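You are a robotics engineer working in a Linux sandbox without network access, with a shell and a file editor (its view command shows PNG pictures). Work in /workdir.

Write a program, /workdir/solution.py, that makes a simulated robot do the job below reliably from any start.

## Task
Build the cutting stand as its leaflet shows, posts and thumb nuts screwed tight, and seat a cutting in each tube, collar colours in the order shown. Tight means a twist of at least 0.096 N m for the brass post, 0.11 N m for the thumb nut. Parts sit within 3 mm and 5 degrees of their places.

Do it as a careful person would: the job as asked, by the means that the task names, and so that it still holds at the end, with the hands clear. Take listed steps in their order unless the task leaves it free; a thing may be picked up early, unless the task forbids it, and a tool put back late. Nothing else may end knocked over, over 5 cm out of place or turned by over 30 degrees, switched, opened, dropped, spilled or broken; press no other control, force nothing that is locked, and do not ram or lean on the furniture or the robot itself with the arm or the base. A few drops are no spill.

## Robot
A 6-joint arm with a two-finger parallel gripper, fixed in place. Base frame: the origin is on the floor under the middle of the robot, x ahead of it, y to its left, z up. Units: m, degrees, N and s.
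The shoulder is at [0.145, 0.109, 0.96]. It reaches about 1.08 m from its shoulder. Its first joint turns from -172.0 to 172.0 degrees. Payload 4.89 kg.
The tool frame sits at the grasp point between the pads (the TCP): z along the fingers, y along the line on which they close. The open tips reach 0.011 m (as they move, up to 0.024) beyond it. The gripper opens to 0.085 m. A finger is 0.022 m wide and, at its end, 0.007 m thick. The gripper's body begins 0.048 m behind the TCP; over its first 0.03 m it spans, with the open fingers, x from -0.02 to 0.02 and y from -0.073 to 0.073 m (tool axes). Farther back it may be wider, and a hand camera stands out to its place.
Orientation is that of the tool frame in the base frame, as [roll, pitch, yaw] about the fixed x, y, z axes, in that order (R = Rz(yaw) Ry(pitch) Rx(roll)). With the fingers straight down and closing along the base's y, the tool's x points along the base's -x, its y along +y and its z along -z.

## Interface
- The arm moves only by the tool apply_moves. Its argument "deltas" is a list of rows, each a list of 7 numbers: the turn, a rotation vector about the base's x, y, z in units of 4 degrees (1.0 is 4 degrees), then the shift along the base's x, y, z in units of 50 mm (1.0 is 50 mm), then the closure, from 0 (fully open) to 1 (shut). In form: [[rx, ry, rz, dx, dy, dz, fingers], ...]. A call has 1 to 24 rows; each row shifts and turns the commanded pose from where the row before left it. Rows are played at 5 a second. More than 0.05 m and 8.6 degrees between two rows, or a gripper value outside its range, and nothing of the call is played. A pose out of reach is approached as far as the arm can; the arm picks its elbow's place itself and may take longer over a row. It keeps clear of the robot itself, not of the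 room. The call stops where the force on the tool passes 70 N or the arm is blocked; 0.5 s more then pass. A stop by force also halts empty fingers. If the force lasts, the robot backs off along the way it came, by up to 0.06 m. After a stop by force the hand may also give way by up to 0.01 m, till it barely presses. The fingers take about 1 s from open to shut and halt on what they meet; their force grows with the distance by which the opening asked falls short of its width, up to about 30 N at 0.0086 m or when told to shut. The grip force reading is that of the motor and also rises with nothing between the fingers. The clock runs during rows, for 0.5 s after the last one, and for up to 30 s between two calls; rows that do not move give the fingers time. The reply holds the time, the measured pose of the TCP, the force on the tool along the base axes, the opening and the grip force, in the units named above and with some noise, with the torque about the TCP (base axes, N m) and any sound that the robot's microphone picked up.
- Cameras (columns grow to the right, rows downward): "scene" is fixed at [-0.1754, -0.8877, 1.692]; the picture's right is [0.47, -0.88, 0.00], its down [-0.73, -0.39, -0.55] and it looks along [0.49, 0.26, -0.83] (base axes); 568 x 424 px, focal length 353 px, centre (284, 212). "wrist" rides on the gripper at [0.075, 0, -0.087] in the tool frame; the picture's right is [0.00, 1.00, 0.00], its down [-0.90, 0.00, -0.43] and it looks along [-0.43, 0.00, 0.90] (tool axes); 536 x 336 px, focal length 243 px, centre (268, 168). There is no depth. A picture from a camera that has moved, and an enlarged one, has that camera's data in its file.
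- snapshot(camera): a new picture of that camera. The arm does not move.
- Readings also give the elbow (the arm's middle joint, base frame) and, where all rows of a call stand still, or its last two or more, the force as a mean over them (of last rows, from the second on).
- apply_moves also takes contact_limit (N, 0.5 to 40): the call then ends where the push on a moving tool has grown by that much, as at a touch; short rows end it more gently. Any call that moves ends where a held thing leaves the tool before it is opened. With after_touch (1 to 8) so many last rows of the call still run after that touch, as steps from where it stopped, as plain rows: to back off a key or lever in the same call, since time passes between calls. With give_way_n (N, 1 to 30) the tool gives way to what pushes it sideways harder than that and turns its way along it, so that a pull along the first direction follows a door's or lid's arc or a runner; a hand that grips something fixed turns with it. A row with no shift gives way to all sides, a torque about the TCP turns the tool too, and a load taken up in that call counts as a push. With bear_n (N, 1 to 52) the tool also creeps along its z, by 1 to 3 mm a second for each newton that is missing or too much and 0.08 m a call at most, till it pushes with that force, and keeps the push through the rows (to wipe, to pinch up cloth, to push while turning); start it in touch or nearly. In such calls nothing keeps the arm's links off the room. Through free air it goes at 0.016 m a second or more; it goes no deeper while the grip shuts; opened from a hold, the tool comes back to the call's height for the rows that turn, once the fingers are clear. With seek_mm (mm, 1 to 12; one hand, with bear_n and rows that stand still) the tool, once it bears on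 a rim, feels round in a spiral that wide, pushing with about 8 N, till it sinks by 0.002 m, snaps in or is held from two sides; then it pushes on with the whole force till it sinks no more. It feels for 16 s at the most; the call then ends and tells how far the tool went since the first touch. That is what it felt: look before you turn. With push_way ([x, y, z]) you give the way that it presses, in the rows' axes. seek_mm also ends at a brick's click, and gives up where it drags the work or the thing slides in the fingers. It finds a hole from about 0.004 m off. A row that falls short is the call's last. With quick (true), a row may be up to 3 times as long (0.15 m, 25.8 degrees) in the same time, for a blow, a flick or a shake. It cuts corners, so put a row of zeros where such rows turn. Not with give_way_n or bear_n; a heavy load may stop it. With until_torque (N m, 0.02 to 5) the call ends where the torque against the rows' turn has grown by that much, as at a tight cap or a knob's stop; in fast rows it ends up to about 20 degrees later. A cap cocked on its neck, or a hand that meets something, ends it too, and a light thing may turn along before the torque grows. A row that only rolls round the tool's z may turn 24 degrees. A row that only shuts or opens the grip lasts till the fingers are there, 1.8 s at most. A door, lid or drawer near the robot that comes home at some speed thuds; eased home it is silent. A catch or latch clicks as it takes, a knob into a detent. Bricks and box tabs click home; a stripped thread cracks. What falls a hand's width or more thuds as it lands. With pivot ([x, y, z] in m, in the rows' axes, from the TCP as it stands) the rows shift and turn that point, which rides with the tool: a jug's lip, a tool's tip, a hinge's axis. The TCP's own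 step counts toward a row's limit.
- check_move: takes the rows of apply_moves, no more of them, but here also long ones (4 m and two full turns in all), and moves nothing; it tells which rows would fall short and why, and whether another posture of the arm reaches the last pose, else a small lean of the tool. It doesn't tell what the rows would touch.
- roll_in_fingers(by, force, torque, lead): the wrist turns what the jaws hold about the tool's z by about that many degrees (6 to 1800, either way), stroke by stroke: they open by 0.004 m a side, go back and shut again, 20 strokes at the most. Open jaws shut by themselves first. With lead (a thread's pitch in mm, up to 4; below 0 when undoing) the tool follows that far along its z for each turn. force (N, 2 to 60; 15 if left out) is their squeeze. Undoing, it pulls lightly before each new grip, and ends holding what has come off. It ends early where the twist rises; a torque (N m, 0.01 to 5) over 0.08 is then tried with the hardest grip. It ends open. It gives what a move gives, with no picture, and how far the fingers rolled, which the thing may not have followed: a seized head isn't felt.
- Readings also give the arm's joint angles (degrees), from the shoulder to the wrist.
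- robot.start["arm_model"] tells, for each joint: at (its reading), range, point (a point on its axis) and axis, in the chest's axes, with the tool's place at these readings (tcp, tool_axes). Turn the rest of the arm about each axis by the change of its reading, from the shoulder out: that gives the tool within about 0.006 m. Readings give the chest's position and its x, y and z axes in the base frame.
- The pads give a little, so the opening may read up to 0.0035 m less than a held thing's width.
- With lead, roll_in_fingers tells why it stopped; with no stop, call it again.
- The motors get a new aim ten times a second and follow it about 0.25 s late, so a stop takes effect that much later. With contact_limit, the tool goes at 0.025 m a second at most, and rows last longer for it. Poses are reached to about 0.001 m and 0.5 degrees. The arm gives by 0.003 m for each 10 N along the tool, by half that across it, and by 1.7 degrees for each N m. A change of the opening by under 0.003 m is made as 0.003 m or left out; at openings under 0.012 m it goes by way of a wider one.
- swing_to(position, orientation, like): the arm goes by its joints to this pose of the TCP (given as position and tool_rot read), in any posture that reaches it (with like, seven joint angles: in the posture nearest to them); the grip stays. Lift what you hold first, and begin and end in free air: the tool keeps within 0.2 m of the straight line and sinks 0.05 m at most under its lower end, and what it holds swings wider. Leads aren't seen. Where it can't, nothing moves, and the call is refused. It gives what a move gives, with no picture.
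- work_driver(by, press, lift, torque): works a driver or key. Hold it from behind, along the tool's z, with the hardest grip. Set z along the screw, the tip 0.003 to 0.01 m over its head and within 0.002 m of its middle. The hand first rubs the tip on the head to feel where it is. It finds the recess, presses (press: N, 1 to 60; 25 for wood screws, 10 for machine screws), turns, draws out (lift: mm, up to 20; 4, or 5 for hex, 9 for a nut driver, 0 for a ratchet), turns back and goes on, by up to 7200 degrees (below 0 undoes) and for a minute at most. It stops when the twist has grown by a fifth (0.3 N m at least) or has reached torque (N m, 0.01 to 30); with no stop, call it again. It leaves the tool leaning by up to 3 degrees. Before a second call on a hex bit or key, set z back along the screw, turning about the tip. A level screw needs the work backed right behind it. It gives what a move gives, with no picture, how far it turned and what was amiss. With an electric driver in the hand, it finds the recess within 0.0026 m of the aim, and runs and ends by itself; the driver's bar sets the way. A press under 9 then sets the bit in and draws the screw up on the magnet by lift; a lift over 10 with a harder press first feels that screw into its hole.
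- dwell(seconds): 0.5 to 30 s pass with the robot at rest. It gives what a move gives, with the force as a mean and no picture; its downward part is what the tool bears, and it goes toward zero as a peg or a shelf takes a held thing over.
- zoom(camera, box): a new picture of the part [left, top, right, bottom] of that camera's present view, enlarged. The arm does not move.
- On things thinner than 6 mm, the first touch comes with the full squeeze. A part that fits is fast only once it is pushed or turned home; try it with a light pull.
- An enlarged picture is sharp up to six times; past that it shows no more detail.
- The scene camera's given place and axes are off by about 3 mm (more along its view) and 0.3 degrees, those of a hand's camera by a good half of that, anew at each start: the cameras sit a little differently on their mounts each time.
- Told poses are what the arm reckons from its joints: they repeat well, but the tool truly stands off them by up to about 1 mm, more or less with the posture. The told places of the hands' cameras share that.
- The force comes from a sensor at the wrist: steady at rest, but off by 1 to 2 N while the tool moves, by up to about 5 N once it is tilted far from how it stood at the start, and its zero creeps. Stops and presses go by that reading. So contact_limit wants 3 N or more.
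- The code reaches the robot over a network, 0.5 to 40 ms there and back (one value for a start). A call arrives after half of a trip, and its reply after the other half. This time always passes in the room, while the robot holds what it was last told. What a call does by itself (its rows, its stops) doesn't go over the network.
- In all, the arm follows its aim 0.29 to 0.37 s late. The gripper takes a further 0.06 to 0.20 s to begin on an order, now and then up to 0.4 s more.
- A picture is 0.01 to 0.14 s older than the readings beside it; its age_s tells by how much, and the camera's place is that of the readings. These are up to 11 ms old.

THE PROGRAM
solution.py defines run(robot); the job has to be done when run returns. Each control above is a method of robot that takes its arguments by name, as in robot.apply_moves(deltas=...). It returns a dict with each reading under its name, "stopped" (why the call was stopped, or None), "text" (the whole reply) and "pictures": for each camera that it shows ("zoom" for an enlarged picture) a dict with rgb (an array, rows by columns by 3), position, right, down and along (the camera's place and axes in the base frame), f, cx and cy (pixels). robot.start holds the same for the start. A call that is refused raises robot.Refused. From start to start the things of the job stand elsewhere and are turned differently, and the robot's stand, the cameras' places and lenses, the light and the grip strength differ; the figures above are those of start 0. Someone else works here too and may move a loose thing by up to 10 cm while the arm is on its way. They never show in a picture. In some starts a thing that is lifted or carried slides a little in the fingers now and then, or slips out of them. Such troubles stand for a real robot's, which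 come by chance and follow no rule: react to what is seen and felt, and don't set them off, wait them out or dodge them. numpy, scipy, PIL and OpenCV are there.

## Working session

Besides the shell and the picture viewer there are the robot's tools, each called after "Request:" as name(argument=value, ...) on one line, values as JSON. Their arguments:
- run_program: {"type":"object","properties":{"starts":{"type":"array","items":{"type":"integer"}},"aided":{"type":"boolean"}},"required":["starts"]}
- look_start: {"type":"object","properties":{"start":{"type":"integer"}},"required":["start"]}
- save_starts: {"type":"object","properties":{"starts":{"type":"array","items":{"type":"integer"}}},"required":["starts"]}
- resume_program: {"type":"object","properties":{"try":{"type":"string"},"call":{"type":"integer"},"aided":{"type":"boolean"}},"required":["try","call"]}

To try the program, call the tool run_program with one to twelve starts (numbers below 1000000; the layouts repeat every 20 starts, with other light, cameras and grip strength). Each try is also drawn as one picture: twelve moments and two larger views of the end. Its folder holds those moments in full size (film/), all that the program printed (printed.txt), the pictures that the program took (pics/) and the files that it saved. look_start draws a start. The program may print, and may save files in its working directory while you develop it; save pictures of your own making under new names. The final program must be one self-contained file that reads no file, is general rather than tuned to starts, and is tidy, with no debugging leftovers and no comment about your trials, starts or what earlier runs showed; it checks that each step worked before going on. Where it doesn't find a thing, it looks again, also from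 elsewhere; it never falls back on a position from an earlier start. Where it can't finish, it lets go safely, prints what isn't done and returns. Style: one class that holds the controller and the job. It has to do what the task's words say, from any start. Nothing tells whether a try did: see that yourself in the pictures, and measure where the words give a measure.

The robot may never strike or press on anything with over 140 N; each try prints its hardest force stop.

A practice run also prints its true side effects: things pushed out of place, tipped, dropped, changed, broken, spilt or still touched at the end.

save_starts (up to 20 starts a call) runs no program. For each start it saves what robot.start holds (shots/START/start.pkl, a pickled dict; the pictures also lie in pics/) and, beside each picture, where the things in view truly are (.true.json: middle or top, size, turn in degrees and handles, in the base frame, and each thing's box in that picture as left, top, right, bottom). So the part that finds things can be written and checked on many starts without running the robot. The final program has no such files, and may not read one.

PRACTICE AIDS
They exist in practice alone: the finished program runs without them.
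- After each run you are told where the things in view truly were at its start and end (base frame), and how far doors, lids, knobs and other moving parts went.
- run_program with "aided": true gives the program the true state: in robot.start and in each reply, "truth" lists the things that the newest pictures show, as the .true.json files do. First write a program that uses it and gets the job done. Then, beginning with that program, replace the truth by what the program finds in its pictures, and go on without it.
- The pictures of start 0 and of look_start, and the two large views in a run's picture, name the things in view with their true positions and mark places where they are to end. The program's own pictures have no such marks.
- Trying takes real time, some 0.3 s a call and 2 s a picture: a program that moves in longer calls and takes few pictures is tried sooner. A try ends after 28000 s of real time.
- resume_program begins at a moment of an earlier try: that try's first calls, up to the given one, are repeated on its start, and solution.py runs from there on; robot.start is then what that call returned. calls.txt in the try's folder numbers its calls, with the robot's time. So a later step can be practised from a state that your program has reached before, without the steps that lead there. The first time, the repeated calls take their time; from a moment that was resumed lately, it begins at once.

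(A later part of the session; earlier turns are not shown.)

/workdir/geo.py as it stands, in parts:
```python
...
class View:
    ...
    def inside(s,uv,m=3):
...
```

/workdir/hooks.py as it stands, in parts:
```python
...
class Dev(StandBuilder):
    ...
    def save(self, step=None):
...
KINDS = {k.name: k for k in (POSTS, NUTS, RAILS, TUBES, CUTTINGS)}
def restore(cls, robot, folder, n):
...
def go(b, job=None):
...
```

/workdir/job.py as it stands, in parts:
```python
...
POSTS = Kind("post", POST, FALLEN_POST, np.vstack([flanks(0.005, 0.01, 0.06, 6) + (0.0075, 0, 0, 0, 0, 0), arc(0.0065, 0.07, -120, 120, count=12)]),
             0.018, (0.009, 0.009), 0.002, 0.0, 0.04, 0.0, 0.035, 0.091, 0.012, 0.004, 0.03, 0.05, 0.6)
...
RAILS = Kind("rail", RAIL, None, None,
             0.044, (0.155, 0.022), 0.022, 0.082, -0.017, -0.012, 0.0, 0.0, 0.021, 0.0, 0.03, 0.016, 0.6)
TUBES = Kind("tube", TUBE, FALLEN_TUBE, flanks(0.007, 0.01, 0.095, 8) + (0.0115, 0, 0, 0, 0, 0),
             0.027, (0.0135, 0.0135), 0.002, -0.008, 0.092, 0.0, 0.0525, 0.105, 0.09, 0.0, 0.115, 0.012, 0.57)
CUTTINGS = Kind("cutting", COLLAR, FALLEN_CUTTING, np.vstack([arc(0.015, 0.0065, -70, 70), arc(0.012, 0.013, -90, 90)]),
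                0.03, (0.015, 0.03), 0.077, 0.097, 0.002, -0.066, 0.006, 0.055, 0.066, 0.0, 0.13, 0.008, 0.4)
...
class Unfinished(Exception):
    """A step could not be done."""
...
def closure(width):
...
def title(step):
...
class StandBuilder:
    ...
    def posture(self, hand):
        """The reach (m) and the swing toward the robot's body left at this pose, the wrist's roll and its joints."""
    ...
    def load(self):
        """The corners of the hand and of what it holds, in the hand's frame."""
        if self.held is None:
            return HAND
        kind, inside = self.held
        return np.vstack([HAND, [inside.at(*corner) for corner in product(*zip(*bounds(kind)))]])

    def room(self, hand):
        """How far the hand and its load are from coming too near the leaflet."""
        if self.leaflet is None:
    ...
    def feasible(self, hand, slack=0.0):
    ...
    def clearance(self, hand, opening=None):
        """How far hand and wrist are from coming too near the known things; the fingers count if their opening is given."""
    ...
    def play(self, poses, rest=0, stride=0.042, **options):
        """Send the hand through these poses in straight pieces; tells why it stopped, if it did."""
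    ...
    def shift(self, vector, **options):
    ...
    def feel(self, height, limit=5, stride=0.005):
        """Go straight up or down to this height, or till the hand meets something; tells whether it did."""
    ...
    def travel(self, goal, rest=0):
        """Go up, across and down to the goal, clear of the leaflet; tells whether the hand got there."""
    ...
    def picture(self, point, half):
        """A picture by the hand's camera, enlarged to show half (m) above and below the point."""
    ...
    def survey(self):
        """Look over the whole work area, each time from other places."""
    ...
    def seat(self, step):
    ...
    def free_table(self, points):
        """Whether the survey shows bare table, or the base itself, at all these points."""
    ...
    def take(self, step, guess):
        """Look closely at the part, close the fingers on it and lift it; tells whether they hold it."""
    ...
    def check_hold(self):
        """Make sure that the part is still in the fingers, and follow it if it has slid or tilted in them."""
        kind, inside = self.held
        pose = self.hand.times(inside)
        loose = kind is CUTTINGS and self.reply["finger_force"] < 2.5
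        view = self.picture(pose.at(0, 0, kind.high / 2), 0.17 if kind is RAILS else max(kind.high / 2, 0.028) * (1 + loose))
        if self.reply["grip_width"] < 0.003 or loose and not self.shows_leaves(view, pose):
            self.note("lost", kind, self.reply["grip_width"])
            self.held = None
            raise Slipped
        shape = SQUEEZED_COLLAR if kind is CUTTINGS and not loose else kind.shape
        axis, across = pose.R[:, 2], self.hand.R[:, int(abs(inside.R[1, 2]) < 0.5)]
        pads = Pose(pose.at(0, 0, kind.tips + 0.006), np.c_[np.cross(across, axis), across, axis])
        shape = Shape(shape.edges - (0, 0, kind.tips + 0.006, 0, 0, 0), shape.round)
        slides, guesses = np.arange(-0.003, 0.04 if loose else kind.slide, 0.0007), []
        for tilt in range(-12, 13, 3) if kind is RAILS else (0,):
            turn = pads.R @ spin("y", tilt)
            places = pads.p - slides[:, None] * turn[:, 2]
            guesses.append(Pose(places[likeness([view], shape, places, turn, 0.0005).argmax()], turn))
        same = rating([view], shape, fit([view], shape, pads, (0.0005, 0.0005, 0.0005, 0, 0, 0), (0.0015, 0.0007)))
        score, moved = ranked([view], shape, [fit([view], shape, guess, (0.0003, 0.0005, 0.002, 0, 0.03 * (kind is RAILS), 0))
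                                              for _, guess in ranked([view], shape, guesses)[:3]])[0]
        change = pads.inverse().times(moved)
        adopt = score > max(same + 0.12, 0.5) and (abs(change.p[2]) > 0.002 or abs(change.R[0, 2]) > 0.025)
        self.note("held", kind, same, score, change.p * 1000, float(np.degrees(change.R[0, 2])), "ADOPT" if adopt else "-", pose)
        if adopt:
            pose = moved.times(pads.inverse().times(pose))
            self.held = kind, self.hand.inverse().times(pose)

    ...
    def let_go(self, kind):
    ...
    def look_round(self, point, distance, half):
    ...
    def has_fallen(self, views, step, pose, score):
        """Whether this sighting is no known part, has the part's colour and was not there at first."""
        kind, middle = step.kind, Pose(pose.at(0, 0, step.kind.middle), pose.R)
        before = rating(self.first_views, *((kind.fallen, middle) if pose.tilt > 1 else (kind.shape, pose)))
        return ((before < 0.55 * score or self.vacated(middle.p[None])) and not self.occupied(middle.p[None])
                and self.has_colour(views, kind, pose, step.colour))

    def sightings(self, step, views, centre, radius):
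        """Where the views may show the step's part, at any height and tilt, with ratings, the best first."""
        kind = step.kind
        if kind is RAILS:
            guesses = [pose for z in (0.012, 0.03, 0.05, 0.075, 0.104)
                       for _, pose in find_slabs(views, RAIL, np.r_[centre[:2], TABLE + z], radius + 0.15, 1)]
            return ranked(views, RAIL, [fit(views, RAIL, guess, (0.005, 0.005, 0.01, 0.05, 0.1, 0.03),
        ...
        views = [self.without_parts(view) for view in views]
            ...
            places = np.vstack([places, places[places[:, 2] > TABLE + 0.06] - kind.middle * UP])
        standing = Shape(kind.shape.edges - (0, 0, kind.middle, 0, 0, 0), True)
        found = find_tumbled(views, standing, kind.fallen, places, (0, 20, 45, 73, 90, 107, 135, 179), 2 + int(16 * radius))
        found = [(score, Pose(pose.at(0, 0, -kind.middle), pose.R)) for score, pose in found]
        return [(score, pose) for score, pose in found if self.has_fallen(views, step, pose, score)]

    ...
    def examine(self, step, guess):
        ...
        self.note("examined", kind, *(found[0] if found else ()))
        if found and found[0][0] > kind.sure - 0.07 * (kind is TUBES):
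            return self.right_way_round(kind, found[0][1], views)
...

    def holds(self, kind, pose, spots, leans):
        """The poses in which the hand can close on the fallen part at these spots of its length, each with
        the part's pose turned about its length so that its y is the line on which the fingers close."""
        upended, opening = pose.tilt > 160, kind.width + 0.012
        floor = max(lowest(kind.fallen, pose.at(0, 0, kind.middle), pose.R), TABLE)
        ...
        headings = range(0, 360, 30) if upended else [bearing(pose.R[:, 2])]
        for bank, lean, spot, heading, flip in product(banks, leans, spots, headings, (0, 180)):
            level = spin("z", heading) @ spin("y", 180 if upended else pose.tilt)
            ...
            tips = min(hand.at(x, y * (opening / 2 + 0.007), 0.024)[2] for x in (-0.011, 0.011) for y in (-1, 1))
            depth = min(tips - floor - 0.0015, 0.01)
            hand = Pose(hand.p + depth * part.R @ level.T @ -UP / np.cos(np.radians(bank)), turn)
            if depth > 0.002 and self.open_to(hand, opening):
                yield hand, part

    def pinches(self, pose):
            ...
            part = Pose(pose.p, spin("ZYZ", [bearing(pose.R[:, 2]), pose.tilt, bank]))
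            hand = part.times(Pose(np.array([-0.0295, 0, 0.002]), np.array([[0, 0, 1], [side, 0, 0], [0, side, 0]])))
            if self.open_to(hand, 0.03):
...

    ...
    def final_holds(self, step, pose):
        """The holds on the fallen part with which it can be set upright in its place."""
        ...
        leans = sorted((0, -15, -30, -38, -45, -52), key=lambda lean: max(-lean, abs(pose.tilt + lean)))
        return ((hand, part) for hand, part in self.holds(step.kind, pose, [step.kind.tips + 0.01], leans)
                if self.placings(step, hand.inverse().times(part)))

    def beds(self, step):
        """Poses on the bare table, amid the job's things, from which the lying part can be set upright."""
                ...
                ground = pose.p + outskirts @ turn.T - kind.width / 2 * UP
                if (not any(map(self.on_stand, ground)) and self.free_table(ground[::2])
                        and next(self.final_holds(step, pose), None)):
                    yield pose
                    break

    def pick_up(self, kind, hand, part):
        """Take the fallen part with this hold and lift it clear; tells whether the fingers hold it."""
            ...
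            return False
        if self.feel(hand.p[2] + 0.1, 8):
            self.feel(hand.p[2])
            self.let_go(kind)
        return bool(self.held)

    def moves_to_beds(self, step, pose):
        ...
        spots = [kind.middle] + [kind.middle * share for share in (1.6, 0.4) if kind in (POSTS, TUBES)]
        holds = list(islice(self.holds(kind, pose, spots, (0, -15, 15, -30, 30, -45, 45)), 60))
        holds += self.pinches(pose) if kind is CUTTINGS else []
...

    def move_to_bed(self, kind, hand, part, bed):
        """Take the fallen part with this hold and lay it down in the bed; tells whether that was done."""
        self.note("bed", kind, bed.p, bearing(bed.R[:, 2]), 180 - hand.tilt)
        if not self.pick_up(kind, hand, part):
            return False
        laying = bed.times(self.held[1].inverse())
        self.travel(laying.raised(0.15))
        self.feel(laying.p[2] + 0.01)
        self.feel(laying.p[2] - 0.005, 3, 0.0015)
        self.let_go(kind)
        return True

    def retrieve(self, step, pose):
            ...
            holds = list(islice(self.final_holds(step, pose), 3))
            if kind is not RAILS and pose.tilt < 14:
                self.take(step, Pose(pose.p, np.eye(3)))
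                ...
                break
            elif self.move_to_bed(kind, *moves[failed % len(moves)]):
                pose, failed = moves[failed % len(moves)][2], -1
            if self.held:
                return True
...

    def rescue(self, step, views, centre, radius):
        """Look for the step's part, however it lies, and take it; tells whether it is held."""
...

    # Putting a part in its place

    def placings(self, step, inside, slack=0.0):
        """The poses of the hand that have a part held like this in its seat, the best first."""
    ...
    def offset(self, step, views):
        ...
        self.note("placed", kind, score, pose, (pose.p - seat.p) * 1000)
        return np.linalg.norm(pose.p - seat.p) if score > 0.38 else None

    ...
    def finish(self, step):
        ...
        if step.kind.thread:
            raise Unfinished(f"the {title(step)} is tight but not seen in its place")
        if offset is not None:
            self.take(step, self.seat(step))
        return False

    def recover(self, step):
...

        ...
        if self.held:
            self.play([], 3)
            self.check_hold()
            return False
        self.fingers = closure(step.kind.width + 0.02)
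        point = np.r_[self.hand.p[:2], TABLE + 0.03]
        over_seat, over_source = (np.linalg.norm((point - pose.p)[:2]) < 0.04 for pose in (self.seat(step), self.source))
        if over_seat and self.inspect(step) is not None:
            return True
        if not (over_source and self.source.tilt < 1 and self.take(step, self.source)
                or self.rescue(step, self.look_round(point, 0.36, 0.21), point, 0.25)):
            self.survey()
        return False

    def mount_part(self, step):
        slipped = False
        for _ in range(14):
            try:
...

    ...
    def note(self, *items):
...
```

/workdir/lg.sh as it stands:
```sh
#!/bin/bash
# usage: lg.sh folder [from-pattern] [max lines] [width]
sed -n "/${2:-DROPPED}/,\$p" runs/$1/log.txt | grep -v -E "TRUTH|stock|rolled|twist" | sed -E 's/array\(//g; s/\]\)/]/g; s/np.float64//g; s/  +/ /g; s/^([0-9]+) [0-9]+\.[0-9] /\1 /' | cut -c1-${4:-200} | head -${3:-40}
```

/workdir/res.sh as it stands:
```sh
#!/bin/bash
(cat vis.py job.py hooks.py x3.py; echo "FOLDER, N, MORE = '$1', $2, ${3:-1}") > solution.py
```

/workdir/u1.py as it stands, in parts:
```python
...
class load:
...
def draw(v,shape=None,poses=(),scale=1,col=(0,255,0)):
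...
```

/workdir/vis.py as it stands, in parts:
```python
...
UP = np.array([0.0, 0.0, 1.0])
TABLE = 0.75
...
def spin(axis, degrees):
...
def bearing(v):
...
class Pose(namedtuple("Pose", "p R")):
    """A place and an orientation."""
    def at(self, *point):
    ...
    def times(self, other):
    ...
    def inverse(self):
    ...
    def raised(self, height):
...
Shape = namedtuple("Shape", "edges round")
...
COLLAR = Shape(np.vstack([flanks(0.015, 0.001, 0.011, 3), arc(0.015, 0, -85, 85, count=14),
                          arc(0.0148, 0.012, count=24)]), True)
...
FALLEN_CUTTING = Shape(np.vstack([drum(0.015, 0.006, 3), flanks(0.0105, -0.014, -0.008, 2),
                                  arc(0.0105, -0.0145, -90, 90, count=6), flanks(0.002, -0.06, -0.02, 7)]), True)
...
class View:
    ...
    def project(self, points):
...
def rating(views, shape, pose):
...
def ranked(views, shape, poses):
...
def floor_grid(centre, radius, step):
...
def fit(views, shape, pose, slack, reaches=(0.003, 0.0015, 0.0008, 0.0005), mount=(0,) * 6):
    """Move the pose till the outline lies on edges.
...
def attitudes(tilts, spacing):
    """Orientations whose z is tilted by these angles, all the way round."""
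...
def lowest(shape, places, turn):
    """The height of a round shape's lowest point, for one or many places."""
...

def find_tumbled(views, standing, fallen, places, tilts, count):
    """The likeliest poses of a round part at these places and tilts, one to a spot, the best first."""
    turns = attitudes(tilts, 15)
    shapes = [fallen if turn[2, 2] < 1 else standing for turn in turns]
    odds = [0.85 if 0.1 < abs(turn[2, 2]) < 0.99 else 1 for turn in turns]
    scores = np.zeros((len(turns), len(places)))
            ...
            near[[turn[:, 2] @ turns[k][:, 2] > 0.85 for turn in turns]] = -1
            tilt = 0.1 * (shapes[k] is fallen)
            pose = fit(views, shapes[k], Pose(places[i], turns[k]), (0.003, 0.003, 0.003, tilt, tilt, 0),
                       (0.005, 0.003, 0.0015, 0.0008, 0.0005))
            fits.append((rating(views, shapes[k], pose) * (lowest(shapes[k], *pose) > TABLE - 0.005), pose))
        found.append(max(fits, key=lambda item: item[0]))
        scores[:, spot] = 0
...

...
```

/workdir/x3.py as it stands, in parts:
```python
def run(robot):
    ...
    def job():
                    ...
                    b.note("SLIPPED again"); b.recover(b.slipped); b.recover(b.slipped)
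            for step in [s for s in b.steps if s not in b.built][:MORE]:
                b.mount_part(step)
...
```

```bash
cd /workdir && python - <<'E'
s=open('job.py').read()
def rep(a,b,n=1):
    global s
    assert s.count(a)==n,(a,s.count(a))
    s=s.replace(a,b)
rep("np.array([-0.0295, 0, 0.002])","np.array([-0.0275, 0, 0.002])")
rep('''    def holds(self, kind, pose, spots, leans):
        """The poses in which the hand can close on the fallen part at these spots of its length, each with
        the part's pose turned about its length so that its y is the line on which the fingers close."""
''','''    def holds(self, kind, pose, leans, spots=()):
        """The poses in which the hand can close on the fallen part, each with the part's pose turned so that
        the fingers close along its y: at these spots of its length, or else with its foot left free to go in."""
''')
rep("product(banks, leans, spots, headings, (0, 180))","product(banks, leans, spots or [kind.tips + 0.015], headings, (0, 180))")
rep('''            depth = min(tips - floor - 0.0015, 0.01)
            hand = Pose(hand.p + depth * part.R @ level.T @ -UP / np.cos(np.radians(bank)), turn)
''','''            depth = min(tips - floor - 0.0015, 0.0135)
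            hand = Pose(hand.p + depth * part.R @ level.T @ -UP / np.cos(np.radians(bank)), turn)
            if not spots:
                foot = min(part.inverse().at(*hand.at(x, 0, 0.024))[2] for x in (-0.011, 0.011))
                hand = Pose(hand.p + (kind.tips - foot) * part.R[:, 2], turn)
''')
rep("self.holds(step.kind, pose, [step.kind.tips + 0.01], leans)","self.holds(step.kind, pose, leans)")
rep("self.holds(kind, pose, spots, (0, -15, 15, -30, 30, -45, 45))","self.holds(kind, pose, (0, -15, 15, -30, 30, -45, 45), spots)")
rep('''        view = self.picture(pose.at(0, 0, kind.high / 2), 0.17 if kind is RAILS else max(kind.high / 2, 0.028) * (1 + loose))
''','''        half = max(kind.high / 2, 0.028) * (2 if loose or inside.tilt < 143 else 1)
        view = self.picture(pose.at(0, 0, kind.high / 2), 0.17 if kind is RAILS else half)
''')
rep('''        if self.feel(hand.p[2] + 0.1, 8):
            self.feel(hand.p[2])
            self.let_go(kind)
''','''        if self.shift(0.1 * (part.R[:, 2] if part.tilt < 45 else UP), stride=0.005, contact_limit=8):
            self.play([hand], stride=0.005, contact_limit=5)
            self.let_go(kind)
''')
rep('''            raise Unfinished(f"the {title(step)} is tight but not seen in its place")
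        if offset is not None:
            self.take(step, self.seat(step))
        return False
''','''            raise Unfinished(f"the {title(step)} is tight but not seen in its place")
        if offset is None or not self.take(step, self.seat(step)):
            self.rescue_near(step, self.seat(step).p)
        return False
''')
rep('''            self.play([], 3)
            self.check_hold()
            return False
''','''            self.play([], 3)
            if not step.kind.thread and np.linalg.norm(self.hand.times(self.held[1]).p - self.seat(step).p) < 0.006:
                return True
            self.check_hold()
            return False
''')
rep('''        point = np.r_[self.hand.p[:2], TABLE + 0.03]
        over_seat,''','''        point = self.hand.p
        over_seat,''')
rep('''        if not (over_source and self.source.tilt < 1 and self.take(step, self.source)
                or self.rescue(step, self.look_round(point, 0.36, 0.21), point, 0.25)):
            self.survey()
        return False
''','''        if not (over_source and self.source.tilt < 1 and self.take(step, self.source)):
            self.rescue_near(step, point)
        return False
''')
rep('''    # Putting a part in its place
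''','''    def rescue_near(self, step, point):
        """Take the step's part from around this point, or else look over the whole work area anew."""
        point = np.r_[point[:2], TABLE + 0.03]
        if not self.rescue(step, self.look_round(point, 0.36, 0.21), point, 0.25):
            self.survey()

    # Putting a part in its place
''')
open('job.py','w').write(s)
E
grep -n -E "placed|examined|SLIPPED" runs/026_start126/log.txt | sed -E 's/array\(//g; s/  +/ /g' | cut -c1-220
```

```text
3:353 1074.2 examined cutting 0.690 [ 0.4711 -0.4507 0.79 ] yaw -46.0 tilt 77.8 way -52 ERR [-1.1 -0.3 1.6] tyaw -129.0 ttilt 78
7:363 1104.5 SLIPPED again
15:370 1111.9 SLIPPED cutting [ 0.3107 -0.7335 0.9948]
21:406 1212.2 examined cutting 0.369 [ 0.2441 -1.0957 0.7519] yaw 0.0 tilt 0.0 ERR [-144.9 -424.7 -119.1] tyaw -145.0 ttilt 0
22:414 1232.4 examined cutting 0.692 [ 0.4715 -0.4496 0.789 ] yaw -46.0 tilt 78.3 way -52 ERR [-1.8 -0.2 0.6] tyaw -127.0 ttilt 79
26:423 1261.3 SLIPPED cutting [ 0.4643 -0.4498 0.8283]
29:425 1262.6 SLIPPED cutting [ 0.4643 -0.4498 0.8282]
32:441 1301.2 examined cutting 0.695 [ 0.4726 -0.4496 0.7889] yaw -45.8 tilt 78.9 way -51 ERR [-1.7 -0.2 0.5] tyaw -127.0 ttilt 80
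36:449 1329.1 SLIPPED cutting [ 0.4652 -0.4504 0.8355]
39:451 1330.3 SLIPPED cutting [ 0.4653 -0.4505 0.8355]
42:467 1368.4 examined cutting 0.677 [ 0.473 -0.4497 0.7895] yaw -45.9 tilt 79.6 way -50 ERR [-1.4 -0.4 1.3] tyaw -127.0 ttilt 80
47:486 1413.2 examined cutting 0.682 [ 0.4735 -0.4499 0.7887] yaw -45.9 tilt 79.7 way -50 ERR [-1.9 -0.6 0.5] tyaw -127.0 ttilt 80
52:500 1465.5 SLIPPED cutting [ 0.2646 -0.6713 0.7948]
55:502 1466.8 SLIPPED cutting [ 0.2647 -0.6713 0.7949]
58:519 1515.1 examined cutting 0.654 [ 0.2683 -0.6736 0.7648] yaw -137.9 tilt 90.2 way 39 ERR [-0.1 -1. 0.8] tyaw -50.0 ttilt 90
61:545 1575.6 examined cutting 0.636 [ 0.2415 -0.6525 0.764 ] yaw -162.4 tilt 91.4 way 20 ERR [-1.1 -1.9 -0.8] tyaw 110.0 ttilt 90
69:564 1617.7 SLIPPED cutting [ 0.3354 -0.6836 0.8911]
73:567 1620.3 SLIPPED cutting [ 0.3356 -0.6832 1.0091]
76:569 1621.6 SLIPPED cutting [ 0.3356 -0.6832 1.0094]
79:575 1630.1 placed cutting 0.054 [ 0.3481 -0.7001 0.8693] yaw -145.0 tilt 0.0 ERR [ -7.9 6.9 -10.7] tyaw -62.0 ttilt 20 [ 1.1 -1.2 0. ]
80:579 1637.2 placed cutting 0.091 [ 0.3469 -0.7003 0.8693] yaw -145.0 tilt 0.0 ERR [ -9.1 6.7 -10.7] tyaw -62.0 ttilt 20 [-0.2 -1.4 0. ]
81:581 1640.8 placed cutting 0.029 [ 0.3473 -0.6996 0.8693] yaw -145.0 tilt 0.0 ERR [ -8.7 7.4 -10.7] tyaw -62.0 ttilt 20 [ 0.3 -0.6 0. ]
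82:586 1651.3 placed cutting 0.080 [ 0.3469 -0.7004 0.8693] yaw -145.0 tilt 0.0 ERR [ -9.1 6.6 -10.7] tyaw -62.0 ttilt 20 [-0.1 -1.4 0. ]
84:602 1694.3 examined cutting 0.532 [ 0.3569 -0.711 0.879 ] yaw 0.0 tilt 0.0 ERR [ 0.9 -4. -1. ] tyaw -62.0 ttilt 20
94:628 1735.8 placed cutting 0.333 [ 0.346 -0.698 0.8693] yaw -145.0 tilt 0.0 ERR [ 3. -7. -11.7] tyaw -87.0 ttilt 59 [-1. 0.9 0. ]
96:634 1743.4 placed cutting 0.134 [ 0.3476 -0.6997 0.8693] yaw -145.0 tilt 0.0 ERR [ 4.6 -8.7 -11.7] tyaw -87.0 ttilt 59 [ 0.6 -0.7 0. ]
97:638 1750.5 placed cutting 0.276 [ 0.3471 -0.7003 0.8693] yaw -145.0 tilt 0.0 ERR [ 4.1 -9.3 -11.7] tyaw -87.0 ttilt 59 [ 0.1 -1.4 0. ]
98:640 1754.1 placed cutting 0.385 [ 0.3378 -0.6986 0.8693] yaw 0.0 tilt 0.0 ERR [ -5.2 -7.6 -11.7] tyaw -87.0 ttilt 59 [-9.2 0.3 0. ]
99:645 1764.6 placed cutting 0.353 [ 0.3473 -0.6976 0.8693] yaw -145.0 tilt 0.0 ERR [ 4.3 -6.6 -11.7] tyaw -87.0 ttilt 59 [0.3 1.3 0. ]
108:670 1801.1 placed cutting 0.290 [ 0.346 -0.6978 0.8693] yaw -145.0 tilt 0.0 ERR [ 3. -6.8 -11.7] tyaw -88.0 ttilt 59 [-1. 1.2 0. ]
110:676 1808.7 placed cutting 0.121 [ 0.348 -0.6995 0.8693] yaw -145.0 tilt 0.0 ERR [ 5. -8.5 -11.7] tyaw -88.0 ttilt 59 [ 1. -0.6 0. ]
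111:680 1815.8 placed cutting 0.275 [ 0.3471 -0.7004 0.8693] yaw -145.0 tilt 0.0 ERR [ 4.1 -9.4 -11.7] tyaw -88.0 ttilt 59 [ 0.1 -1.5 0. ]
112:682 1819.4 placed cutting 0.376 [ 0.338 -0.6986 0.8693] yaw 0.0 tilt 0.0 ERR [ -5. -7.6 -11.7] tyaw -88.0 ttilt 59 [-9. 0.3 0. ]
113:687 1829.7 placed cutting 0.394 [ 0.3474 -0.6977 0.8693] yaw -145.0 tilt 0.0 ERR [ 4.4 -6.7 -11.7] tyaw -88.0 ttilt 59 [0.4 1.2 0. ]
```

```bash
cd /workdir && cat > v1.py <<'E'
exec(open('u1.py').read())
L=load('026_start126')
ns=[n for n in L.ns if 594<=n<=602]; print(ns)
V=[L[n] for n in ns]
print([t for t in V[0].truth if 'white' in t['name']])
p=Pose(np.array([0.3569,-0.711,0.879]),np.eye(3))
standing = Shape(COLLAR.edges - (0, 0, .006, 0, 0, 0), True)
mid=Pose(p.at(0,0,.006),p.R)
for name,sh in (('collar',standing),('fallen',FALLEN_CUTTING)):
    res=ranked(V,sh,[fit(V,sh,Pose(mid.p,t),(0.003,0.003,0.003,.1,.1,0),(0.005,0.003,0.0015,0.0008,0.0005)) for t in attitudes((0,20),15)])
    print(name,[(round(s,2),round(q.tilt),q.p.round(4)) for s,q in res[:4]])
    if name=='collar': best=res[0][1]
ims=[draw(v,standing,[best]) for v in V]+[L[n].rgb for n in L.ns if 684<=n<=687]
from PIL import Image
Image.fromarray(montage(ims,3)).save('tmp.png')
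E
python v1.py
```

```text
[594, 596, 598, 600, 602]
[]
collar [(0.77, 20, array([ 0.3569, -0.711 ,  0.8853])), (0.77, 20, array([ 0.3569, -0.711 ,  0.8853])), (0.77, 20, array([ 0.3569, -0.711 ,  0.8853])), (0.55, 23, array([ 0.3568, -0.7108,  0.8847]))]
fallen [(0.55, 21, array([ 0.3569, -0.7111,  0.8852])), (0.43, 21, array([ 0.3571, -0.7109,  0.885 ])), (0.35, 19, array([ 0.3566, -0.7113,  0.8862])), (0.33, 20, array([ 0.3567, -0.7107,  0.8847]))]Traceback (most recent call last):
  File "/workdir/v1.py", line 15, in <module>
    Image.fromarray(montage(ims,3)).save('tmp.png')
                    ~~~~~~~^^^^^^^
TypeError: grid() missing 1 required positional argument: 'out'
```

```bash
cd /workdir && python - <<'E'
s=open('vis.py').read()
def rep(a,b,n=1):
    global s
    assert s.count(a)==n,(a,s.count(a))
    s=s.replace(a,b)
rep('''def find_tumbled(views, standing, fallen, places, tilts, count):
    """The likeliest poses of a round part at these places and tilts, one to a spot, the best first."""
    turns = attitudes(tilts, 15)
    shapes = [fallen if turn[2, 2] < 1 else standing for turn in turns]
''','''def centred_shape(kind, turn):
    """The shape, about its middle, that a round part of this kind shows in this orientation."""
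    return kind.fallen if turn[2, 2] < 0.85 else Shape(kind.shape.edges - (0, 0, kind.middle, 0, 0, 0), True)


def find_tumbled(views, kind, places, tilts, count):
    """The likeliest poses of a round part with its middle at these places, one to a spot, the best first."""
    turns = attitudes(tilts, 15)
    shapes = [centred_shape(kind, turn) for turn in turns]
''')
rep('''            tilt = 0.1 * (shapes[k] is fallen)
            pose = fit(views, shapes[k], Pose(places[i], turns[k]), (0.003, 0.003, 0.003, tilt, tilt, 0),
                       (0.005, 0.003, 0.0015, 0.0008, 0.0005))
            fits.append((rating(views, shapes[k], pose) * (lowest(shapes[k], *pose) > TABLE - 0.005), pose))
''','''            pose = fit(views, shapes[k], Pose(places[i], turns[k]), (0.003, 0.003, 0.003, 0.1, 0.1, 0),
                       (0.005, 0.003, 0.0015, 0.0008, 0.0005))
            fits.append((rating(views, shapes[k], pose) * (lowest(shapes[k], *pose) > TABLE - 0.005),
                         Pose(pose.at(0, 0, -kind.middle), pose.R)))
''')
open('vis.py','w').write(s)
s=open('job.py').read()
rep('''        standing = Shape(kind.shape.edges - (0, 0, kind.middle, 0, 0, 0), True)
        found = find_tumbled(views, standing, kind.fallen, places, (0, 20, 45, 73, 90, 107, 135, 179), 2 + int(16 * radius))
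        found = [(score, Pose(pose.at(0, 0, -kind.middle), pose.R)) for score, pose in found]
''','''        found = find_tumbled(views, kind, places, (0, 20, 45, 73, 90, 107, 135, 179), 2 + int(16 * radius))
''')
rep('''        before = rating(self.first_views, *((kind.fallen, middle) if pose.tilt > 1 else (kind.shape, pose)))
''','''        before = rating(self.first_views, centred_shape(kind, pose.R), middle)
''')
rep("if kind is not RAILS and pose.tilt < 14:","if kind is not RAILS and pose.tilt < 7:")
open('job.py','w').write(s)
E
cat > v2.py <<'E'
exec(open('u1.py').read())
import re,glob,os
for f in sys.argv[1:]:
    L=load(f); out=[]; prev=0
    for line in open(f'runs/{f}/log.txt'):
        m=re.match(r'(\d+) \S+ placed cutting (\S+) \[(.*?)\]',line)
        if not m: continue
        n=int(m[1]); p=np.array(m[3].split(),float); sc=float(m[2])
        ns=[k for k in L.ns if n-3<=k<=n]
        if len(ns)==2 and L.E[ns[0]]['held']: ns=ns[1:]
        V=[L[k] for k in ns]
        if sc<0.3 or sc>0.56: continue
        t=time.time()
        places=np.array([floor_grid(p+(0,0,.006+z),0.012,0.004) for z in (0,.004,.008,.012)]).reshape(-1,3)
        r=find_tumbled(V,CUTTINGS,places,(20,45,73),1)
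        out.append(f"{len(V)}:{sc:.2f}/{r[0][0]:.2f}@{r[0][1].tilt:.0f}" if r else f"{sc:.2f}/-")
    print(f,*out)
E
python v2.py 026_start126 $(cd runs; ls -d 025_start*)
```

```text
026_start126 1:0.33/0.57@71 2:0.39/0.52@21 2:0.35/0.69@20 2:0.38/0.53@24 2:0.39/0.73@19
025_start120
025_start121 1:0.48/0.55@3 2:0.54/0.65@0 2:0.47/0.37@6
025_start122 2:0.37/0.43@23 2:0.43/0.77@1
025_start123 2:0.55/0.58@28 2:0.48/0.62@4
025_start124 2:0.33/0.46@9 2:0.56/0.62@1 2:0.50/0.78@0
025_start125 2:0.53/0.64@7 2:0.54/0.52@0
025_start126
025_start127 1:0.55/0.65@1 2:0.35/0.44@10 2:0.54/0.63@1 2:0.42/0.79@1
025_start128 2:0.31/0.51@22 2:0.54/0.62@1 2:0.49/0.79@1
025_start129 2:0.41/0.46@5 2:0.54/0.58@20 2:0.43/0.56@1
025_start130 2:0.44/0.52@19 2:0.48/0.56@2
025_start131 2:0.44/0.56@22 2:0.44/0.48@24
```

```bash
cd /workdir && cat > v2.py <<'E'
exec(open('u1.py').read())
import re,glob,os
for f in sys.argv[1:]:
    L=load(f); out=[]; lines=open(f'runs/{f}/log.txt').read().split('\n')
    for i,line in enumerate(lines):
        m=re.match(r'(\d+) \S+ placed (cutting|tube|post|thumb nut) (\S+) \[(.*?)\].*\[(.*?)\]$',line)
        if not m: continue
        kind=KINDS[m[2]]
        n=int(m[1]); p=np.array(m[4].split(),float)-np.array(m[5].split(),float)/1000; sc=float(m[3])
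        ns=[k for k in L.ns if k<=n][-2:]
        a,b=(L[k] for k in ns)
        look=lambda v: np.linalg.norm(v.project((p+kind.middle*UP)[None])[0]/v.rgb.shape[1::-1]-0.5)<0.2 and v.f>400 and np.linalg.norm(v.eye-p)>0.17
        if not (look(a) and look(b)): continue
        V=[a,b]
        sh=centred_shape(kind,np.eye(3))
        q=fit(V,sh,Pose(p+kind.middle*UP,np.eye(3)),(0.002,0.002,0.002,0.05,0.05,0),(0.003,0.002,0.001,0.0005))
        out.append(f"{kind.name[:4]} {sc:.2f}/{rating(V,sh,q):.2f}@{q.tilt:.0f}{((q.p-p-kind.middle*UP)*1000).round(1)}")
    print(f,*out)
E
python v2.py 026_start126 $(cd runs; ls -d 025_start* 022_start*)
```

```text
026_start126 cutt 0.05/0.23@14[1.2 1.5 3.7] cutt 0.09/0.14@13[1.6 0.1 0.8] cutt 0.03/0.16@8[ 0.6 -1.1  0.4] cutt 0.08/0.30@11[ 2.5 -2.3  1.7] cutt 0.13/0.26@13[0.6 0.3 2.4] cutt 0.28/0.39@13[0.2 0.3 2.8] cutt 0.39/0.39@9[-0.2 -0.4  1.9] cutt 0.35/0.67@9[ 0.2 -0.8  4.6] cutt 0.12/0.26@15[-0.3  0.8  3.6] cutt 0.28/0.33@8[ 0.  -0.1  2.5] cutt 0.38/0.38@9[ 0.3 -0.4  2.4] cutt 0.39/0.67@8[ 0.6 -0.9  5.1]
022_start100
022_start101
022_start102
022_start104
022_start106
022_start107
022_start109
022_start111
022_start114
022_start115
022_start85
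022_start99
025_start120
025_start121
025_start122 cutt 0.78/0.77@1[ 0.8  0.3 -0.1]
025_start123 post 0.85/0.70@0[ 0.3 -1.1 -3.3]
025_start124 cutt 0.81/0.82@0[0.2 0.1 0.2]
025_start125
025_start126
025_start127 cutt 0.80/0.81@1[-0.4  0.3  0.3]
025_start128 cutt 0.69/0.83@0[0.2 0.2 0.9]
025_start129
025_start130
025_start131
```

```bash
cd /workdir && python - <<'E'
s=open('job.py').read()
def rep(a,b,n=1):
    global s
    assert s.count(a)==n,(a,s.count(a))
    s=s.replace(a,b)
rep("if score > 0.38 else None","if score > (0.47 if kind is CUTTINGS else 0.38) else None")
rep("found[0][0] > kind.sure - 0.07 * (kind is TUBES):","found[0][0] > (0.6 if kind in (POSTS, RAILS) else 0.5):")
open('job.py','w').write(s)
E
for k in post "thumb nut" rail tube cutting; do echo $k $(grep -h "placed $k" runs/025*/log.txt runs/022*/log.txt | sed -E "s/.*placed $k ([0-9.]+).*/\1/" | sort -n | head -14); done
./res.sh 025_start126 336; cat u7.py | head -20
```

```text
post 0.771 0.794 0.795 0.795 0.801 0.816 0.817 0.819 0.821 0.833 0.837 0.840 0.848 0.853
thumb nut 0.603 0.620 0.651 0.674 0.694 0.695 0.712 0.712 0.720 0.729 0.729 0.739 0.744 0.746
rail 0.785 0.785 0.797 0.810 0.813 0.815 0.821 0.834 0.838 0.839 0.841 0.842 0.842 0.843
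tube 0.441 0.478 0.483 0.489 0.491 0.499 0.508 0.512 0.527 0.530 0.531 0.532 0.539 0.547
cutting 0.307 0.331 0.349 0.374 0.401 0.403 0.405 0.417 0.427 0.428 0.435 0.437 0.438 0.441
import re,glob,sys,numpy as np
out={}
for f in sorted(sum((glob.glob(f'runs/{p}*/log.txt') for p in sys.argv[1:]),[])):
    for l in open(f):
        m=re.match(r'(\d+) \S+ (close|over|placed|examined) (\D+?) (-?\d\.\d+) \[(.*?)\].*ERR \[(.*?)\]',l)
        if m:
            e=np.array(m[6].split(),float); ok=np.hypot(*e[:2])<(8 if m[3]=='cutting' else 2.5)
            out.setdefault((m[2],m[3],ok),[]).append(float(m[4]))
for k in sorted(out): print(k,len(out[k]),np.round(np.sort(out[k])[:5] if k[2] else np.sort(out[k])[::-1][:6],2),round(np.median(out[k]),2))
```

Request:
resume_program(try="025_start126", call=336, aided=true)

```text
start 126: the program ran to its end; ended at 1295 s after 102 calls; force stops 0; side effects: none; picture: runs/027_start126/film.png
truly, at the start (base frame, m): stand base middle [0.307, -0.727, 0.767], turned -145.0 degrees; tube rail middle [0.018, -0.944, 0.788], turned -45.0 degrees; glass tube middle [0.366, -0.408, 0.826], turned -134.0 degrees; pothos cutting middle [0.577, -0.459, 0.844], turned -44.0 degrees; glass tube middle [0.411, -0.452, 0.826], turned -134.0 degrees; inch plant cutting middle [0.444, -0.329, 0.843], turned -44.0 degrees; glass tube middle [0.455, -0.495, 0.826], turned -134.0 degrees; mint cutting middle [0.621, -0.502, 0.839], turned -44.0 degrees; glass tube middle [0.499, -0.538, 0.826], turned -134.0 degrees; coleus cutting middle [0.488, -0.372, 0.842], turned -44.0 degrees; glass tube middle [0.544, -0.581, 0.826], turned -134.0 degrees; pilea cutting middle [0.534, -0.414, 0.84], turned -44.0 degrees;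 brass post middle [0.085, -0.82, 0.819], turned -135.0 degrees; brass post middle [0.148, -0.884, 0.819], turned -135.0 degrees; thumb nut middle [0.013, -0.829, 0.782], turned -135.0 degrees; thumb nut middle [0.076, -0.892, 0.782], turned -135.0 degrees
truly, at the end (base frame, m): stand base middle [0.307, -0.727, 0.767], turned -145.0 degrees; tube rail middle [0.308, -0.728, 0.848], turned -145.0 degrees; glass tube middle [0.389, -0.671, 0.816], turned 134.0 degrees; pothos cutting middle [0.389, -0.671, 0.864], turned -145.0 degrees; glass tube middle [0.347, -0.698, 0.816], turned 134.0 degrees; inch plant cutting middle [0.233, -0.652, 0.765], turned 109.0 degrees; glass tube middle [0.307, -0.727, 0.817], turned 134.0 degrees; mint cutting middle [0.621, -0.502, 0.839], turned -44.0 degrees; glass tube middle [0.267, -0.756, 0.816], turned 131.0 degrees; coleus cutting middle [0.488, -0.372, 0.842], turned -44.0 degrees; glass tube middle [0.225, -0.785, 0.816], turned 131.0 degrees; pilea cutting middle [0.534, -0.414, 0.84], turned -44.0 degrees; brass post middle [0.422, -0.646, 0.818], turned -101.0 degrees; brass post middle [0.191, -0.808, 0.818], turned -106.0 degrees; thumb nut middle [0.422, -0.646, 0.862], turned -99.0 degrees; thumb nut middle [0.191, -0.808, 0.862], turned -102.0 degrees
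CRASH Slipped() 11 437
```

```bash
cd /workdir; ./lg.sh 027_start126 "STATE" 60 190
```

```text
336 STATE 11 slipped
344 sighted [((0.58), [ 0.471, -0.449, 0.788], 83), ((0.29), [ 0.462, -0.445, 0.807], 42), ((0.22), [ 0.474, -0.449, 0.767], 3), ((0.16), [ 0.304, -0.295, 0.861], 29)]
353 examined cutting 0.702 [ 0.4711 -0.4507 0.7899] yaw -46.0 tilt 77.5 way -52 ERR [-1.1 -0.3 1.4] tyaw -129.0 ttilt 78
353 bed cutting [ 0.2615 -0.6715 0.765 ] 40.000 17.291
363 grip cutting 0.018 0.000 [-1.1, 0.5, -0.1]
364 missed cutting [ 0.4643 -0.4516 0.8169] [-1.1, 0.5, -0.1] [-0.07, -0.13, -0.02]
373 examined cutting 0.691 [ 0.4737 -0.4517 0.7889] yaw -45.8 tilt 78.5 way -52 ERR [-1.5 -0.3 0.5] tyaw -128.0 ttilt 79
373 bed cutting [ 0.2615 -0.6715 0.765 ] 40.000 21.281
 ! 381 apply_moves {'stopped': 'stopped in row 1: the held thing left the tool; the commanded pose is '} [0.4654, -0.4539, 0.8148] [-1.4, 0.5, -0.4] 0.0221
382 grip cutting 0.019 5.100 [-1.5, 0.3, -0.1]
399 examined cutting 0.650 [ 0.2657 -0.6732 0.7645] yaw 40.9 tilt 89.5 way 37 ERR [ 0.1 -1.4 0.4] tyaw -54.0 ttilt 90
399 bed cutting [ 0.2404 -0.6497 0.765 ] 20.000 21.999
406 grip cutting 0.020 7.400 [-0.6, 0.1, 1.7]
421 examined cutting 0.652 [ 0.2392 -0.6513 0.7637] yaw -162.8 tilt 91.5 way 19 ERR [-0.4 -1.7 -1.2] tyaw 110.0 ttilt 90
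421 bed cutting [ 0.2404 -0.6497 0.765 ] 20.000 0.000
428 grip cutting 0.020 12.500 [-1.0, 0.5, 2.6]
 ! 429 apply_moves {'stopped': 'stopped in row 5: the held thing left the tool; the commanded pose is '} [0.2449, -0.6492, 0.7976] [-1.1, 0.5, -0.1] 0.02
429 SLIPPED again
429 STATE 11 slipped
 ! 430 apply_moves {'stopped': 'stopped in row 3: the held thing left the tool; the commanded pose is '} [0.245, -0.6494, 0.798] [-0.8, 0.6, 0.5] 0.0192
Traceback (most recent call last):
 File "solution.py", line 1664, in job
 if b.recover(b.slipped) and b.finish(b.slipped): b.built.append(b.slipped)
 ~~~~~~~~~^^^^^^^^^^^
 File "solution.py", line 1592, in recover
 return super().recover(step)
 ~~~~~~~~~~~~~~~^^^^^^
 File "solution.py", line 1480, in recover
 self.rescue_near(step, point)
 ~~~~~~~~~~~~~~~~^^^^^^^^^^^^^
 File "solution.py", line 1321, in rescue_near
 if not self.rescue(step, self.look_round(point, 0.36, 0.21), point, 0.25):
 ~~~~~~~~~~~^^^^^^^^^^^^^^^^^^^^^^^^^^^^^^^^^^^^^^^^^^^^^^^^^^^^^^^
 File "solution.py", line 1316, in rescue
 return any(self.retrieve(step, pose) for pose in guesses[:4]
 File "solution.py", line 1316, in <genexpr>
 return any(self.retrieve(step, pose) for pose in guesses[:4]
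 ~~~~~~~~~~~~~^^^^^^^^^^^^
 File "solution.py", line 1300, in retrieve
 elif self.move_to_bed(kind, *moves[failed % len(moves)]:
 ~~~~~~~~~~~~~~~~^^^^^^^^^^^^^^^^^^^^^^^^^^^^^^^^^^^
 File "solution.py", line 1276, in move_to_bed
 if not self.pick_up(kind, hand, part):
 ~~~~~~~~~~~~^^^^^^^^^^^^^^^^^^
 File "solution.py", line 1254, in pick_up
 if self.shift(0.1 * (part.R[:, 2] if part.tilt < 45 else UP), stride=0.005, contact_limit=8):
 ~~~~~~~~~~^^^^^^^^^^^^^^^^^^^^^^^^^^^^^^^^^^^^^^^^^^^^^^^^^^^^^^^^^^^^^^^^^^^^^^^^^^^^^^^
 File "solution.py", line 605, in shift
 return self.play([Pose(self.hand.p + vector, self.hand.R)], **options)
 ~~~~~~~~~^^^^^^^^^^^^^^^^^^^^^^^^^^^^^^^^^^^^^^^^^^^^^^^^^^^^^^
 File "solution.py", line 600, in play
 if self.call("apply_moves", deltas=rows[first:first + 24], **options):
 ~~~~~~~~~^^^^^^^^^^^^^^^^^^^^^^^^^^^^^^^^^^^^^^^^^^^^^^^^^^^^^^^^^
 File "solution.py", line 1576, in call
 return super().call(control, **a)
 ~~~~~~~~~~~~^^^^^^^^^^^^^^
 File "solution.py", line 536, in call
 raise Slipped
<run_path>.Slipped
```

```bash
cd /workdir && cat > v3.py <<'E'
exec(open('u1.py').read())
b=restore(Dev,None,'027_start126',336); step=b.slipped; kind=step.kind
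for p,way,tilt in (([0.2657,-0.6732,0.7645],37,89.5),([0.2392,-0.6513,0.7637],19,91.5),([0.2404,-0.6497,0.765],20,90)):
    R=spin('z',way)@spin('y',tilt); pose=Pose(np.array(p),R)
    if tilt==90: pose=Pose(pose.p,R)
    print(p,way,tilt)
    keep=b.open_to; b.open_to=lambda *a:True
    for hand,part in list(b.holds(kind,pose,(-38,-45,-52)))[:6]:
        ins=hand.inverse().times(part)
        print('  lean',round(180-hand.tilt),'feas',b.feasible(hand),b.feasible(hand.raised(.08)),'clear',[round(b.clearance(hand.raised(z),kind.width+.012),4) for z in (0,.03,.06)],'placings',len(b.placings(step,ins)),round(ins.tilt), round(b.posture(hand).roll),round(b.posture(hand).reach,3))
    b.open_to=keep
E
python v3.py; python - <<'E'
exec(open('/workdir/u1.py').read().replace("open('vis.py')","open('/workdir/vis.py')")) if False else None
E
cat geo.py | grep -A12 "def grid"
```

```text
[0.2657, -0.6732, 0.7645] 37 89.5
  lean 38 feas True True clear [np.float64(-0.0257), np.float64(-0.0246), np.float64(-0.0178)] placings 3 129 -112 0.257
  lean 38 feas True True clear [np.float64(-0.0257), np.float64(-0.0246), np.float64(-0.0178)] placings 3 129 68 0.257
  lean 45 feas True True clear [np.float64(-0.0254), np.float64(-0.0245), np.float64(-0.0197)] placings 3 136 -111 0.257
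  lean 45 feas True True clear [np.float64(-0.0254), np.float64(-0.0245), np.float64(-0.0197)] placings 3 136 69 0.257
  lean 52 feas True True clear [np.float64(-0.0252), np.float64(-0.0248), np.float64(-0.0191)] placings 3 142 -112 0.255
  lean 52 feas True True clear [np.float64(-0.0252), np.float64(-0.0248), np.float64(-0.0191)] placings 3 142 68 0.255
[0.2392, -0.6513, 0.7637] 19 91.5
  lean 38 feas True True clear [np.float64(-0.0215), np.float64(-0.0158), np.float64(-0.0158)] placings 3 127 -90 0.237
  lean 38 feas True True clear [np.float64(-0.0215), np.float64(-0.0158), np.float64(-0.0158)] placings 3 127 90 0.237
  lean 45 feas True True clear [np.float64(-0.0169), np.float64(-0.0169), np.float64(-0.0155)] placings 4 134 -87 0.232
  lean 45 feas True True clear [np.float64(-0.0169), np.float64(-0.0169), np.float64(-0.0155)] placings 4 134 93 0.232
  lean 52 feas True True clear [np.float64(-0.0183), np.float64(-0.0183), np.float64(-0.0158)] placings 3 141 -84 0.226
  lean 52 feas True True clear [np.float64(-0.0183), np.float64(-0.0183), np.float64(-0.0158)] placings 3 141 96 0.226
[0.2404, -0.6497, 0.765] 20 90
  lean 38 feas True True clear [np.float64(-0.0206), np.float64(-0.0132), np.float64(-0.0132)] placings 3 128 -91 0.241
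  lean 38 feas True True clear [np.float64(-0.0206), np.float64(-0.0132), np.float64(-0.0132)] placings 3 128 89 0.241
  lean 45 feas True True clear [np.float64(-0.015), np.float64(-0.015), np.float64(-0.0124)] placings 3 135 -89 0.236
  lean 45 feas True True clear [np.float64(-0.015), np.float64(-0.015), np.float64(-0.0124)] placings 3 135 91 0.236
  lean 52 feas True True clear [np.float64(-0.0163), np.float64(-0.0163), np.float64(-0.0128)] placings 3 142 -86 0.231
  lean 52 feas True True clear [np.float64(-0.0163), np.float64(-0.0163), np.float64(-0.0128)] placings 3 142 94 0.231
def grid(ims,n,out):
    h=max(i.shape[0] for i in ims);w=max(i.shape[1] for i in ims)
    M=np.zeros((h*((len(ims)+n-1)//n),w*n,3),np.uint8)
    for k,i in enumerate(ims):M[k//n*h:k//n*h+i.shape[0],k%n*w:k%n*w+i.shape[1]]=i
    Image.fromarray(M).save(out)
```

View /workdir/runs/027_start126/film.png

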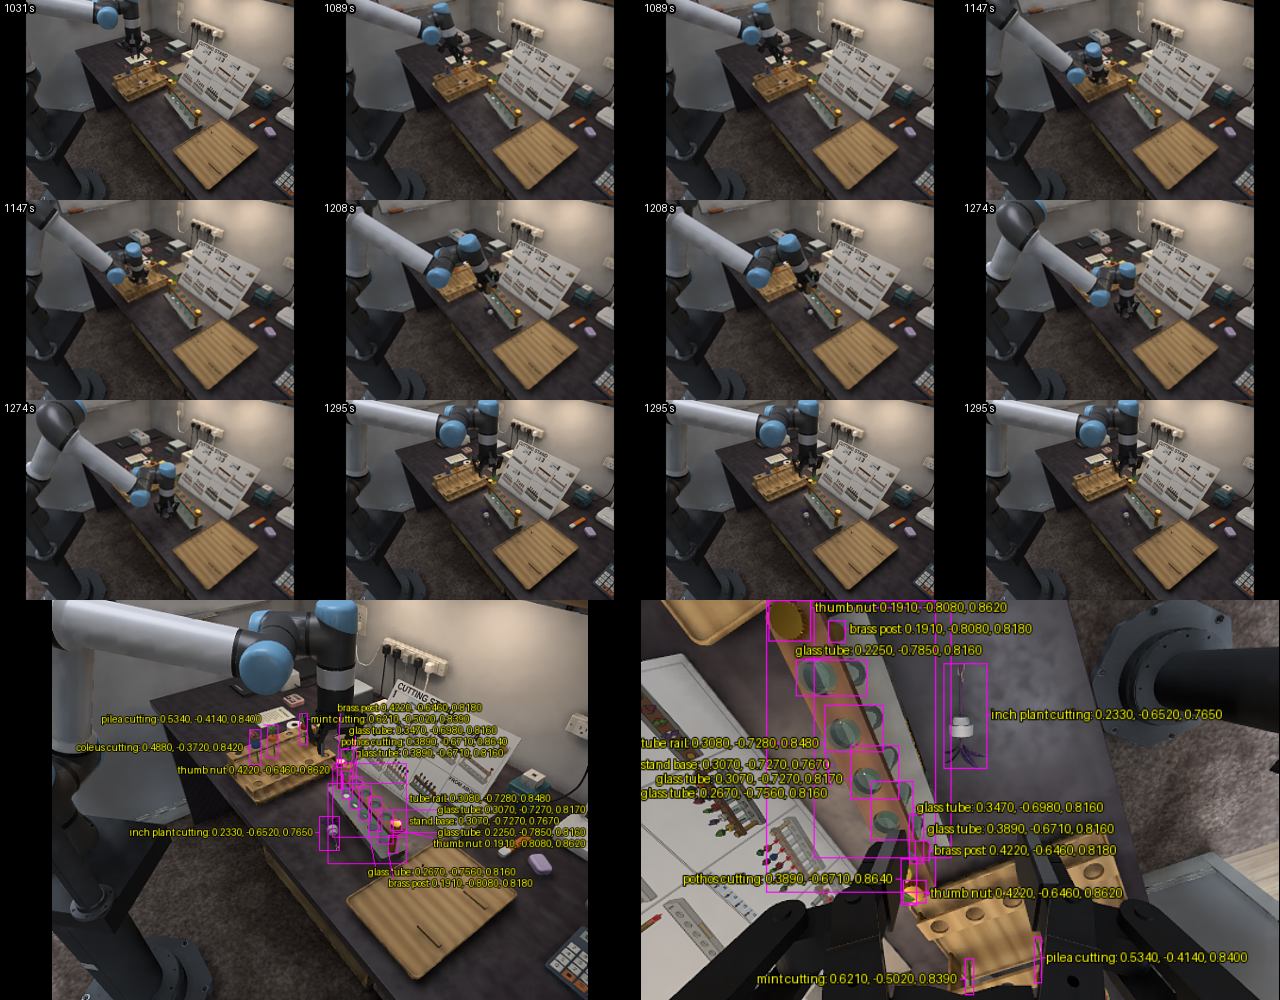

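```bash
cd /workdir && python - <<'E'
s=open('job.py').read()
def rep(a,b,n=1):
    global s
    assert s.count(a)==n,(a,s.count(a))
    s=s.replace(a,b)
rep('''                if (not any(map(self.on_stand, ground)) and self.free_table(ground[::2])
                        and next(self.final_holds(step, pose), None)):
''','''                strays = (Pose(pose.at(0, y, z), turn) for y, z in product((-0.01, 0.01), (-0.006, 0.006)))
                if (not any(map(self.on_stand, ground)) and self.free_table(ground[::2])
                        and all(next(self.final_holds(step, stray), None) for stray in strays)):
''')
rep('''    def move_to_bed(self, kind, hand, part, bed):
        """Take the fallen part with this hold and lay it down in the bed; tells whether that was done."""
        self.note("bed", kind, bed.p, bearing(bed.R[:, 2]), 180 - hand.tilt)
        if not self.pick_up(kind, hand, part):
            return False
        laying = bed.times(self.held[1].inverse())
        self.travel(laying.raised(0.15))
        self.feel(laying.p[2] + 0.01)
        self.feel(laying.p[2] - 0.005, 3, 0.0015)
        self.let_go(kind)
        return True
''','''    def lay_down(self, pose):
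        """Lower the held part into this pose and let it go."""
        kind, inside = self.held
        hand = pose.times(inside.inverse())
        self.travel(hand.raised(0.14))
        if not self.feel(hand.p[2] + 0.01):
            self.feel(hand.p[2] - 0.005, 3, 0.0015)
        self.let_go(kind)
''')
rep('''            elif self.move_to_bed(kind, *moves[failed % len(moves)]):
                pose, failed = moves[failed % len(moves)][2], -1
''','''            else:
                hand, part, bed = moves[failed % len(moves)]
                self.note("bed", kind, bed.p, bearing(bed.R[:, 2]), 180 - hand.tilt)
                if self.pick_up(kind, hand, part):
                    self.lay_down(bed)
                    pose, failed = bed, -1
''')
rep('''            self.check_hold()
            return False
        self.fingers = closure(step.kind.width + 0.02)
''','''            self.check_hold()
            if self.placings(step, self.held[1], 0.005):
                return False
            self.lay_down(self.source)
        self.fingers = closure(step.kind.width + 0.02)
''')
rep('''                kind, inside = self.held
                self.travel(self.source.times(inside.inverse()).raised(kind.lift + 0.01))
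                self.feel(self.hand.p[2] - kind.lift - 0.02)
                self.let_go(kind)
''','''                self.lay_down(self.source)
''')
rep('''    def mount_part(self, step):
        slipped = False
''','''    def mount_part(self, step, slipped=False):
''')
open('job.py','w').write(s)
s=open('hooks.py').read()
rep('''    def mount_part(self, step):
        self.save()
        super().mount_part(step)''','''    def mount_part(self, step, slipped=False):
        self.save()
        super().mount_part(step, slipped)''')
open('hooks.py','w').write(s)
s=open('x3.py').read()
i=s.index("                try:\n                    if b.recover"); j=s.index("            for step in [s")
s=s[:i]+"                b.mount_part(b.slipped, True)\n"+s[j:]
open('x3.py','w').write(s)
E
cat > v4.py <<'E'
exec(open('u1.py').read())
b=restore(Dev,None,'025_start126',336); step=b.slipped; kind=step.kind
t=time.time()
for p in islice(b.beds(step),12): print(p.p, round(bearing(p.R[:,2])), round(time.time()-t,1))
E
python v4.py; ./res.sh 025_start126 336 0
```

```text
[ 0.2415 -0.6715  0.765 ] 40 1.2
[ 0.2615 -0.6515  0.765 ] 40 1.5
[ 0.2215 -0.6915  0.765 ] 40 1.9
[ 0.2404 -0.6497  0.765 ] 20 2.2
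[ 0.2215 -0.6715  0.765 ] 40 3.0
[ 0.2815 -0.6315  0.765 ] 40 3.4
[ 0.2615 -0.6315  0.765 ] 40 4.5
[ 0.2015 -0.6915  0.765 ] 40 4.9
[ 0.2204 -0.6497  0.765 ] 20 5.2
[ 0.2404 -0.6297  0.765 ] 20 5.5
[ 0.2004 -0.6697  0.765 ] 20 6.0
[ 0.3031 -0.6128  0.765 ] 60 6.9
```

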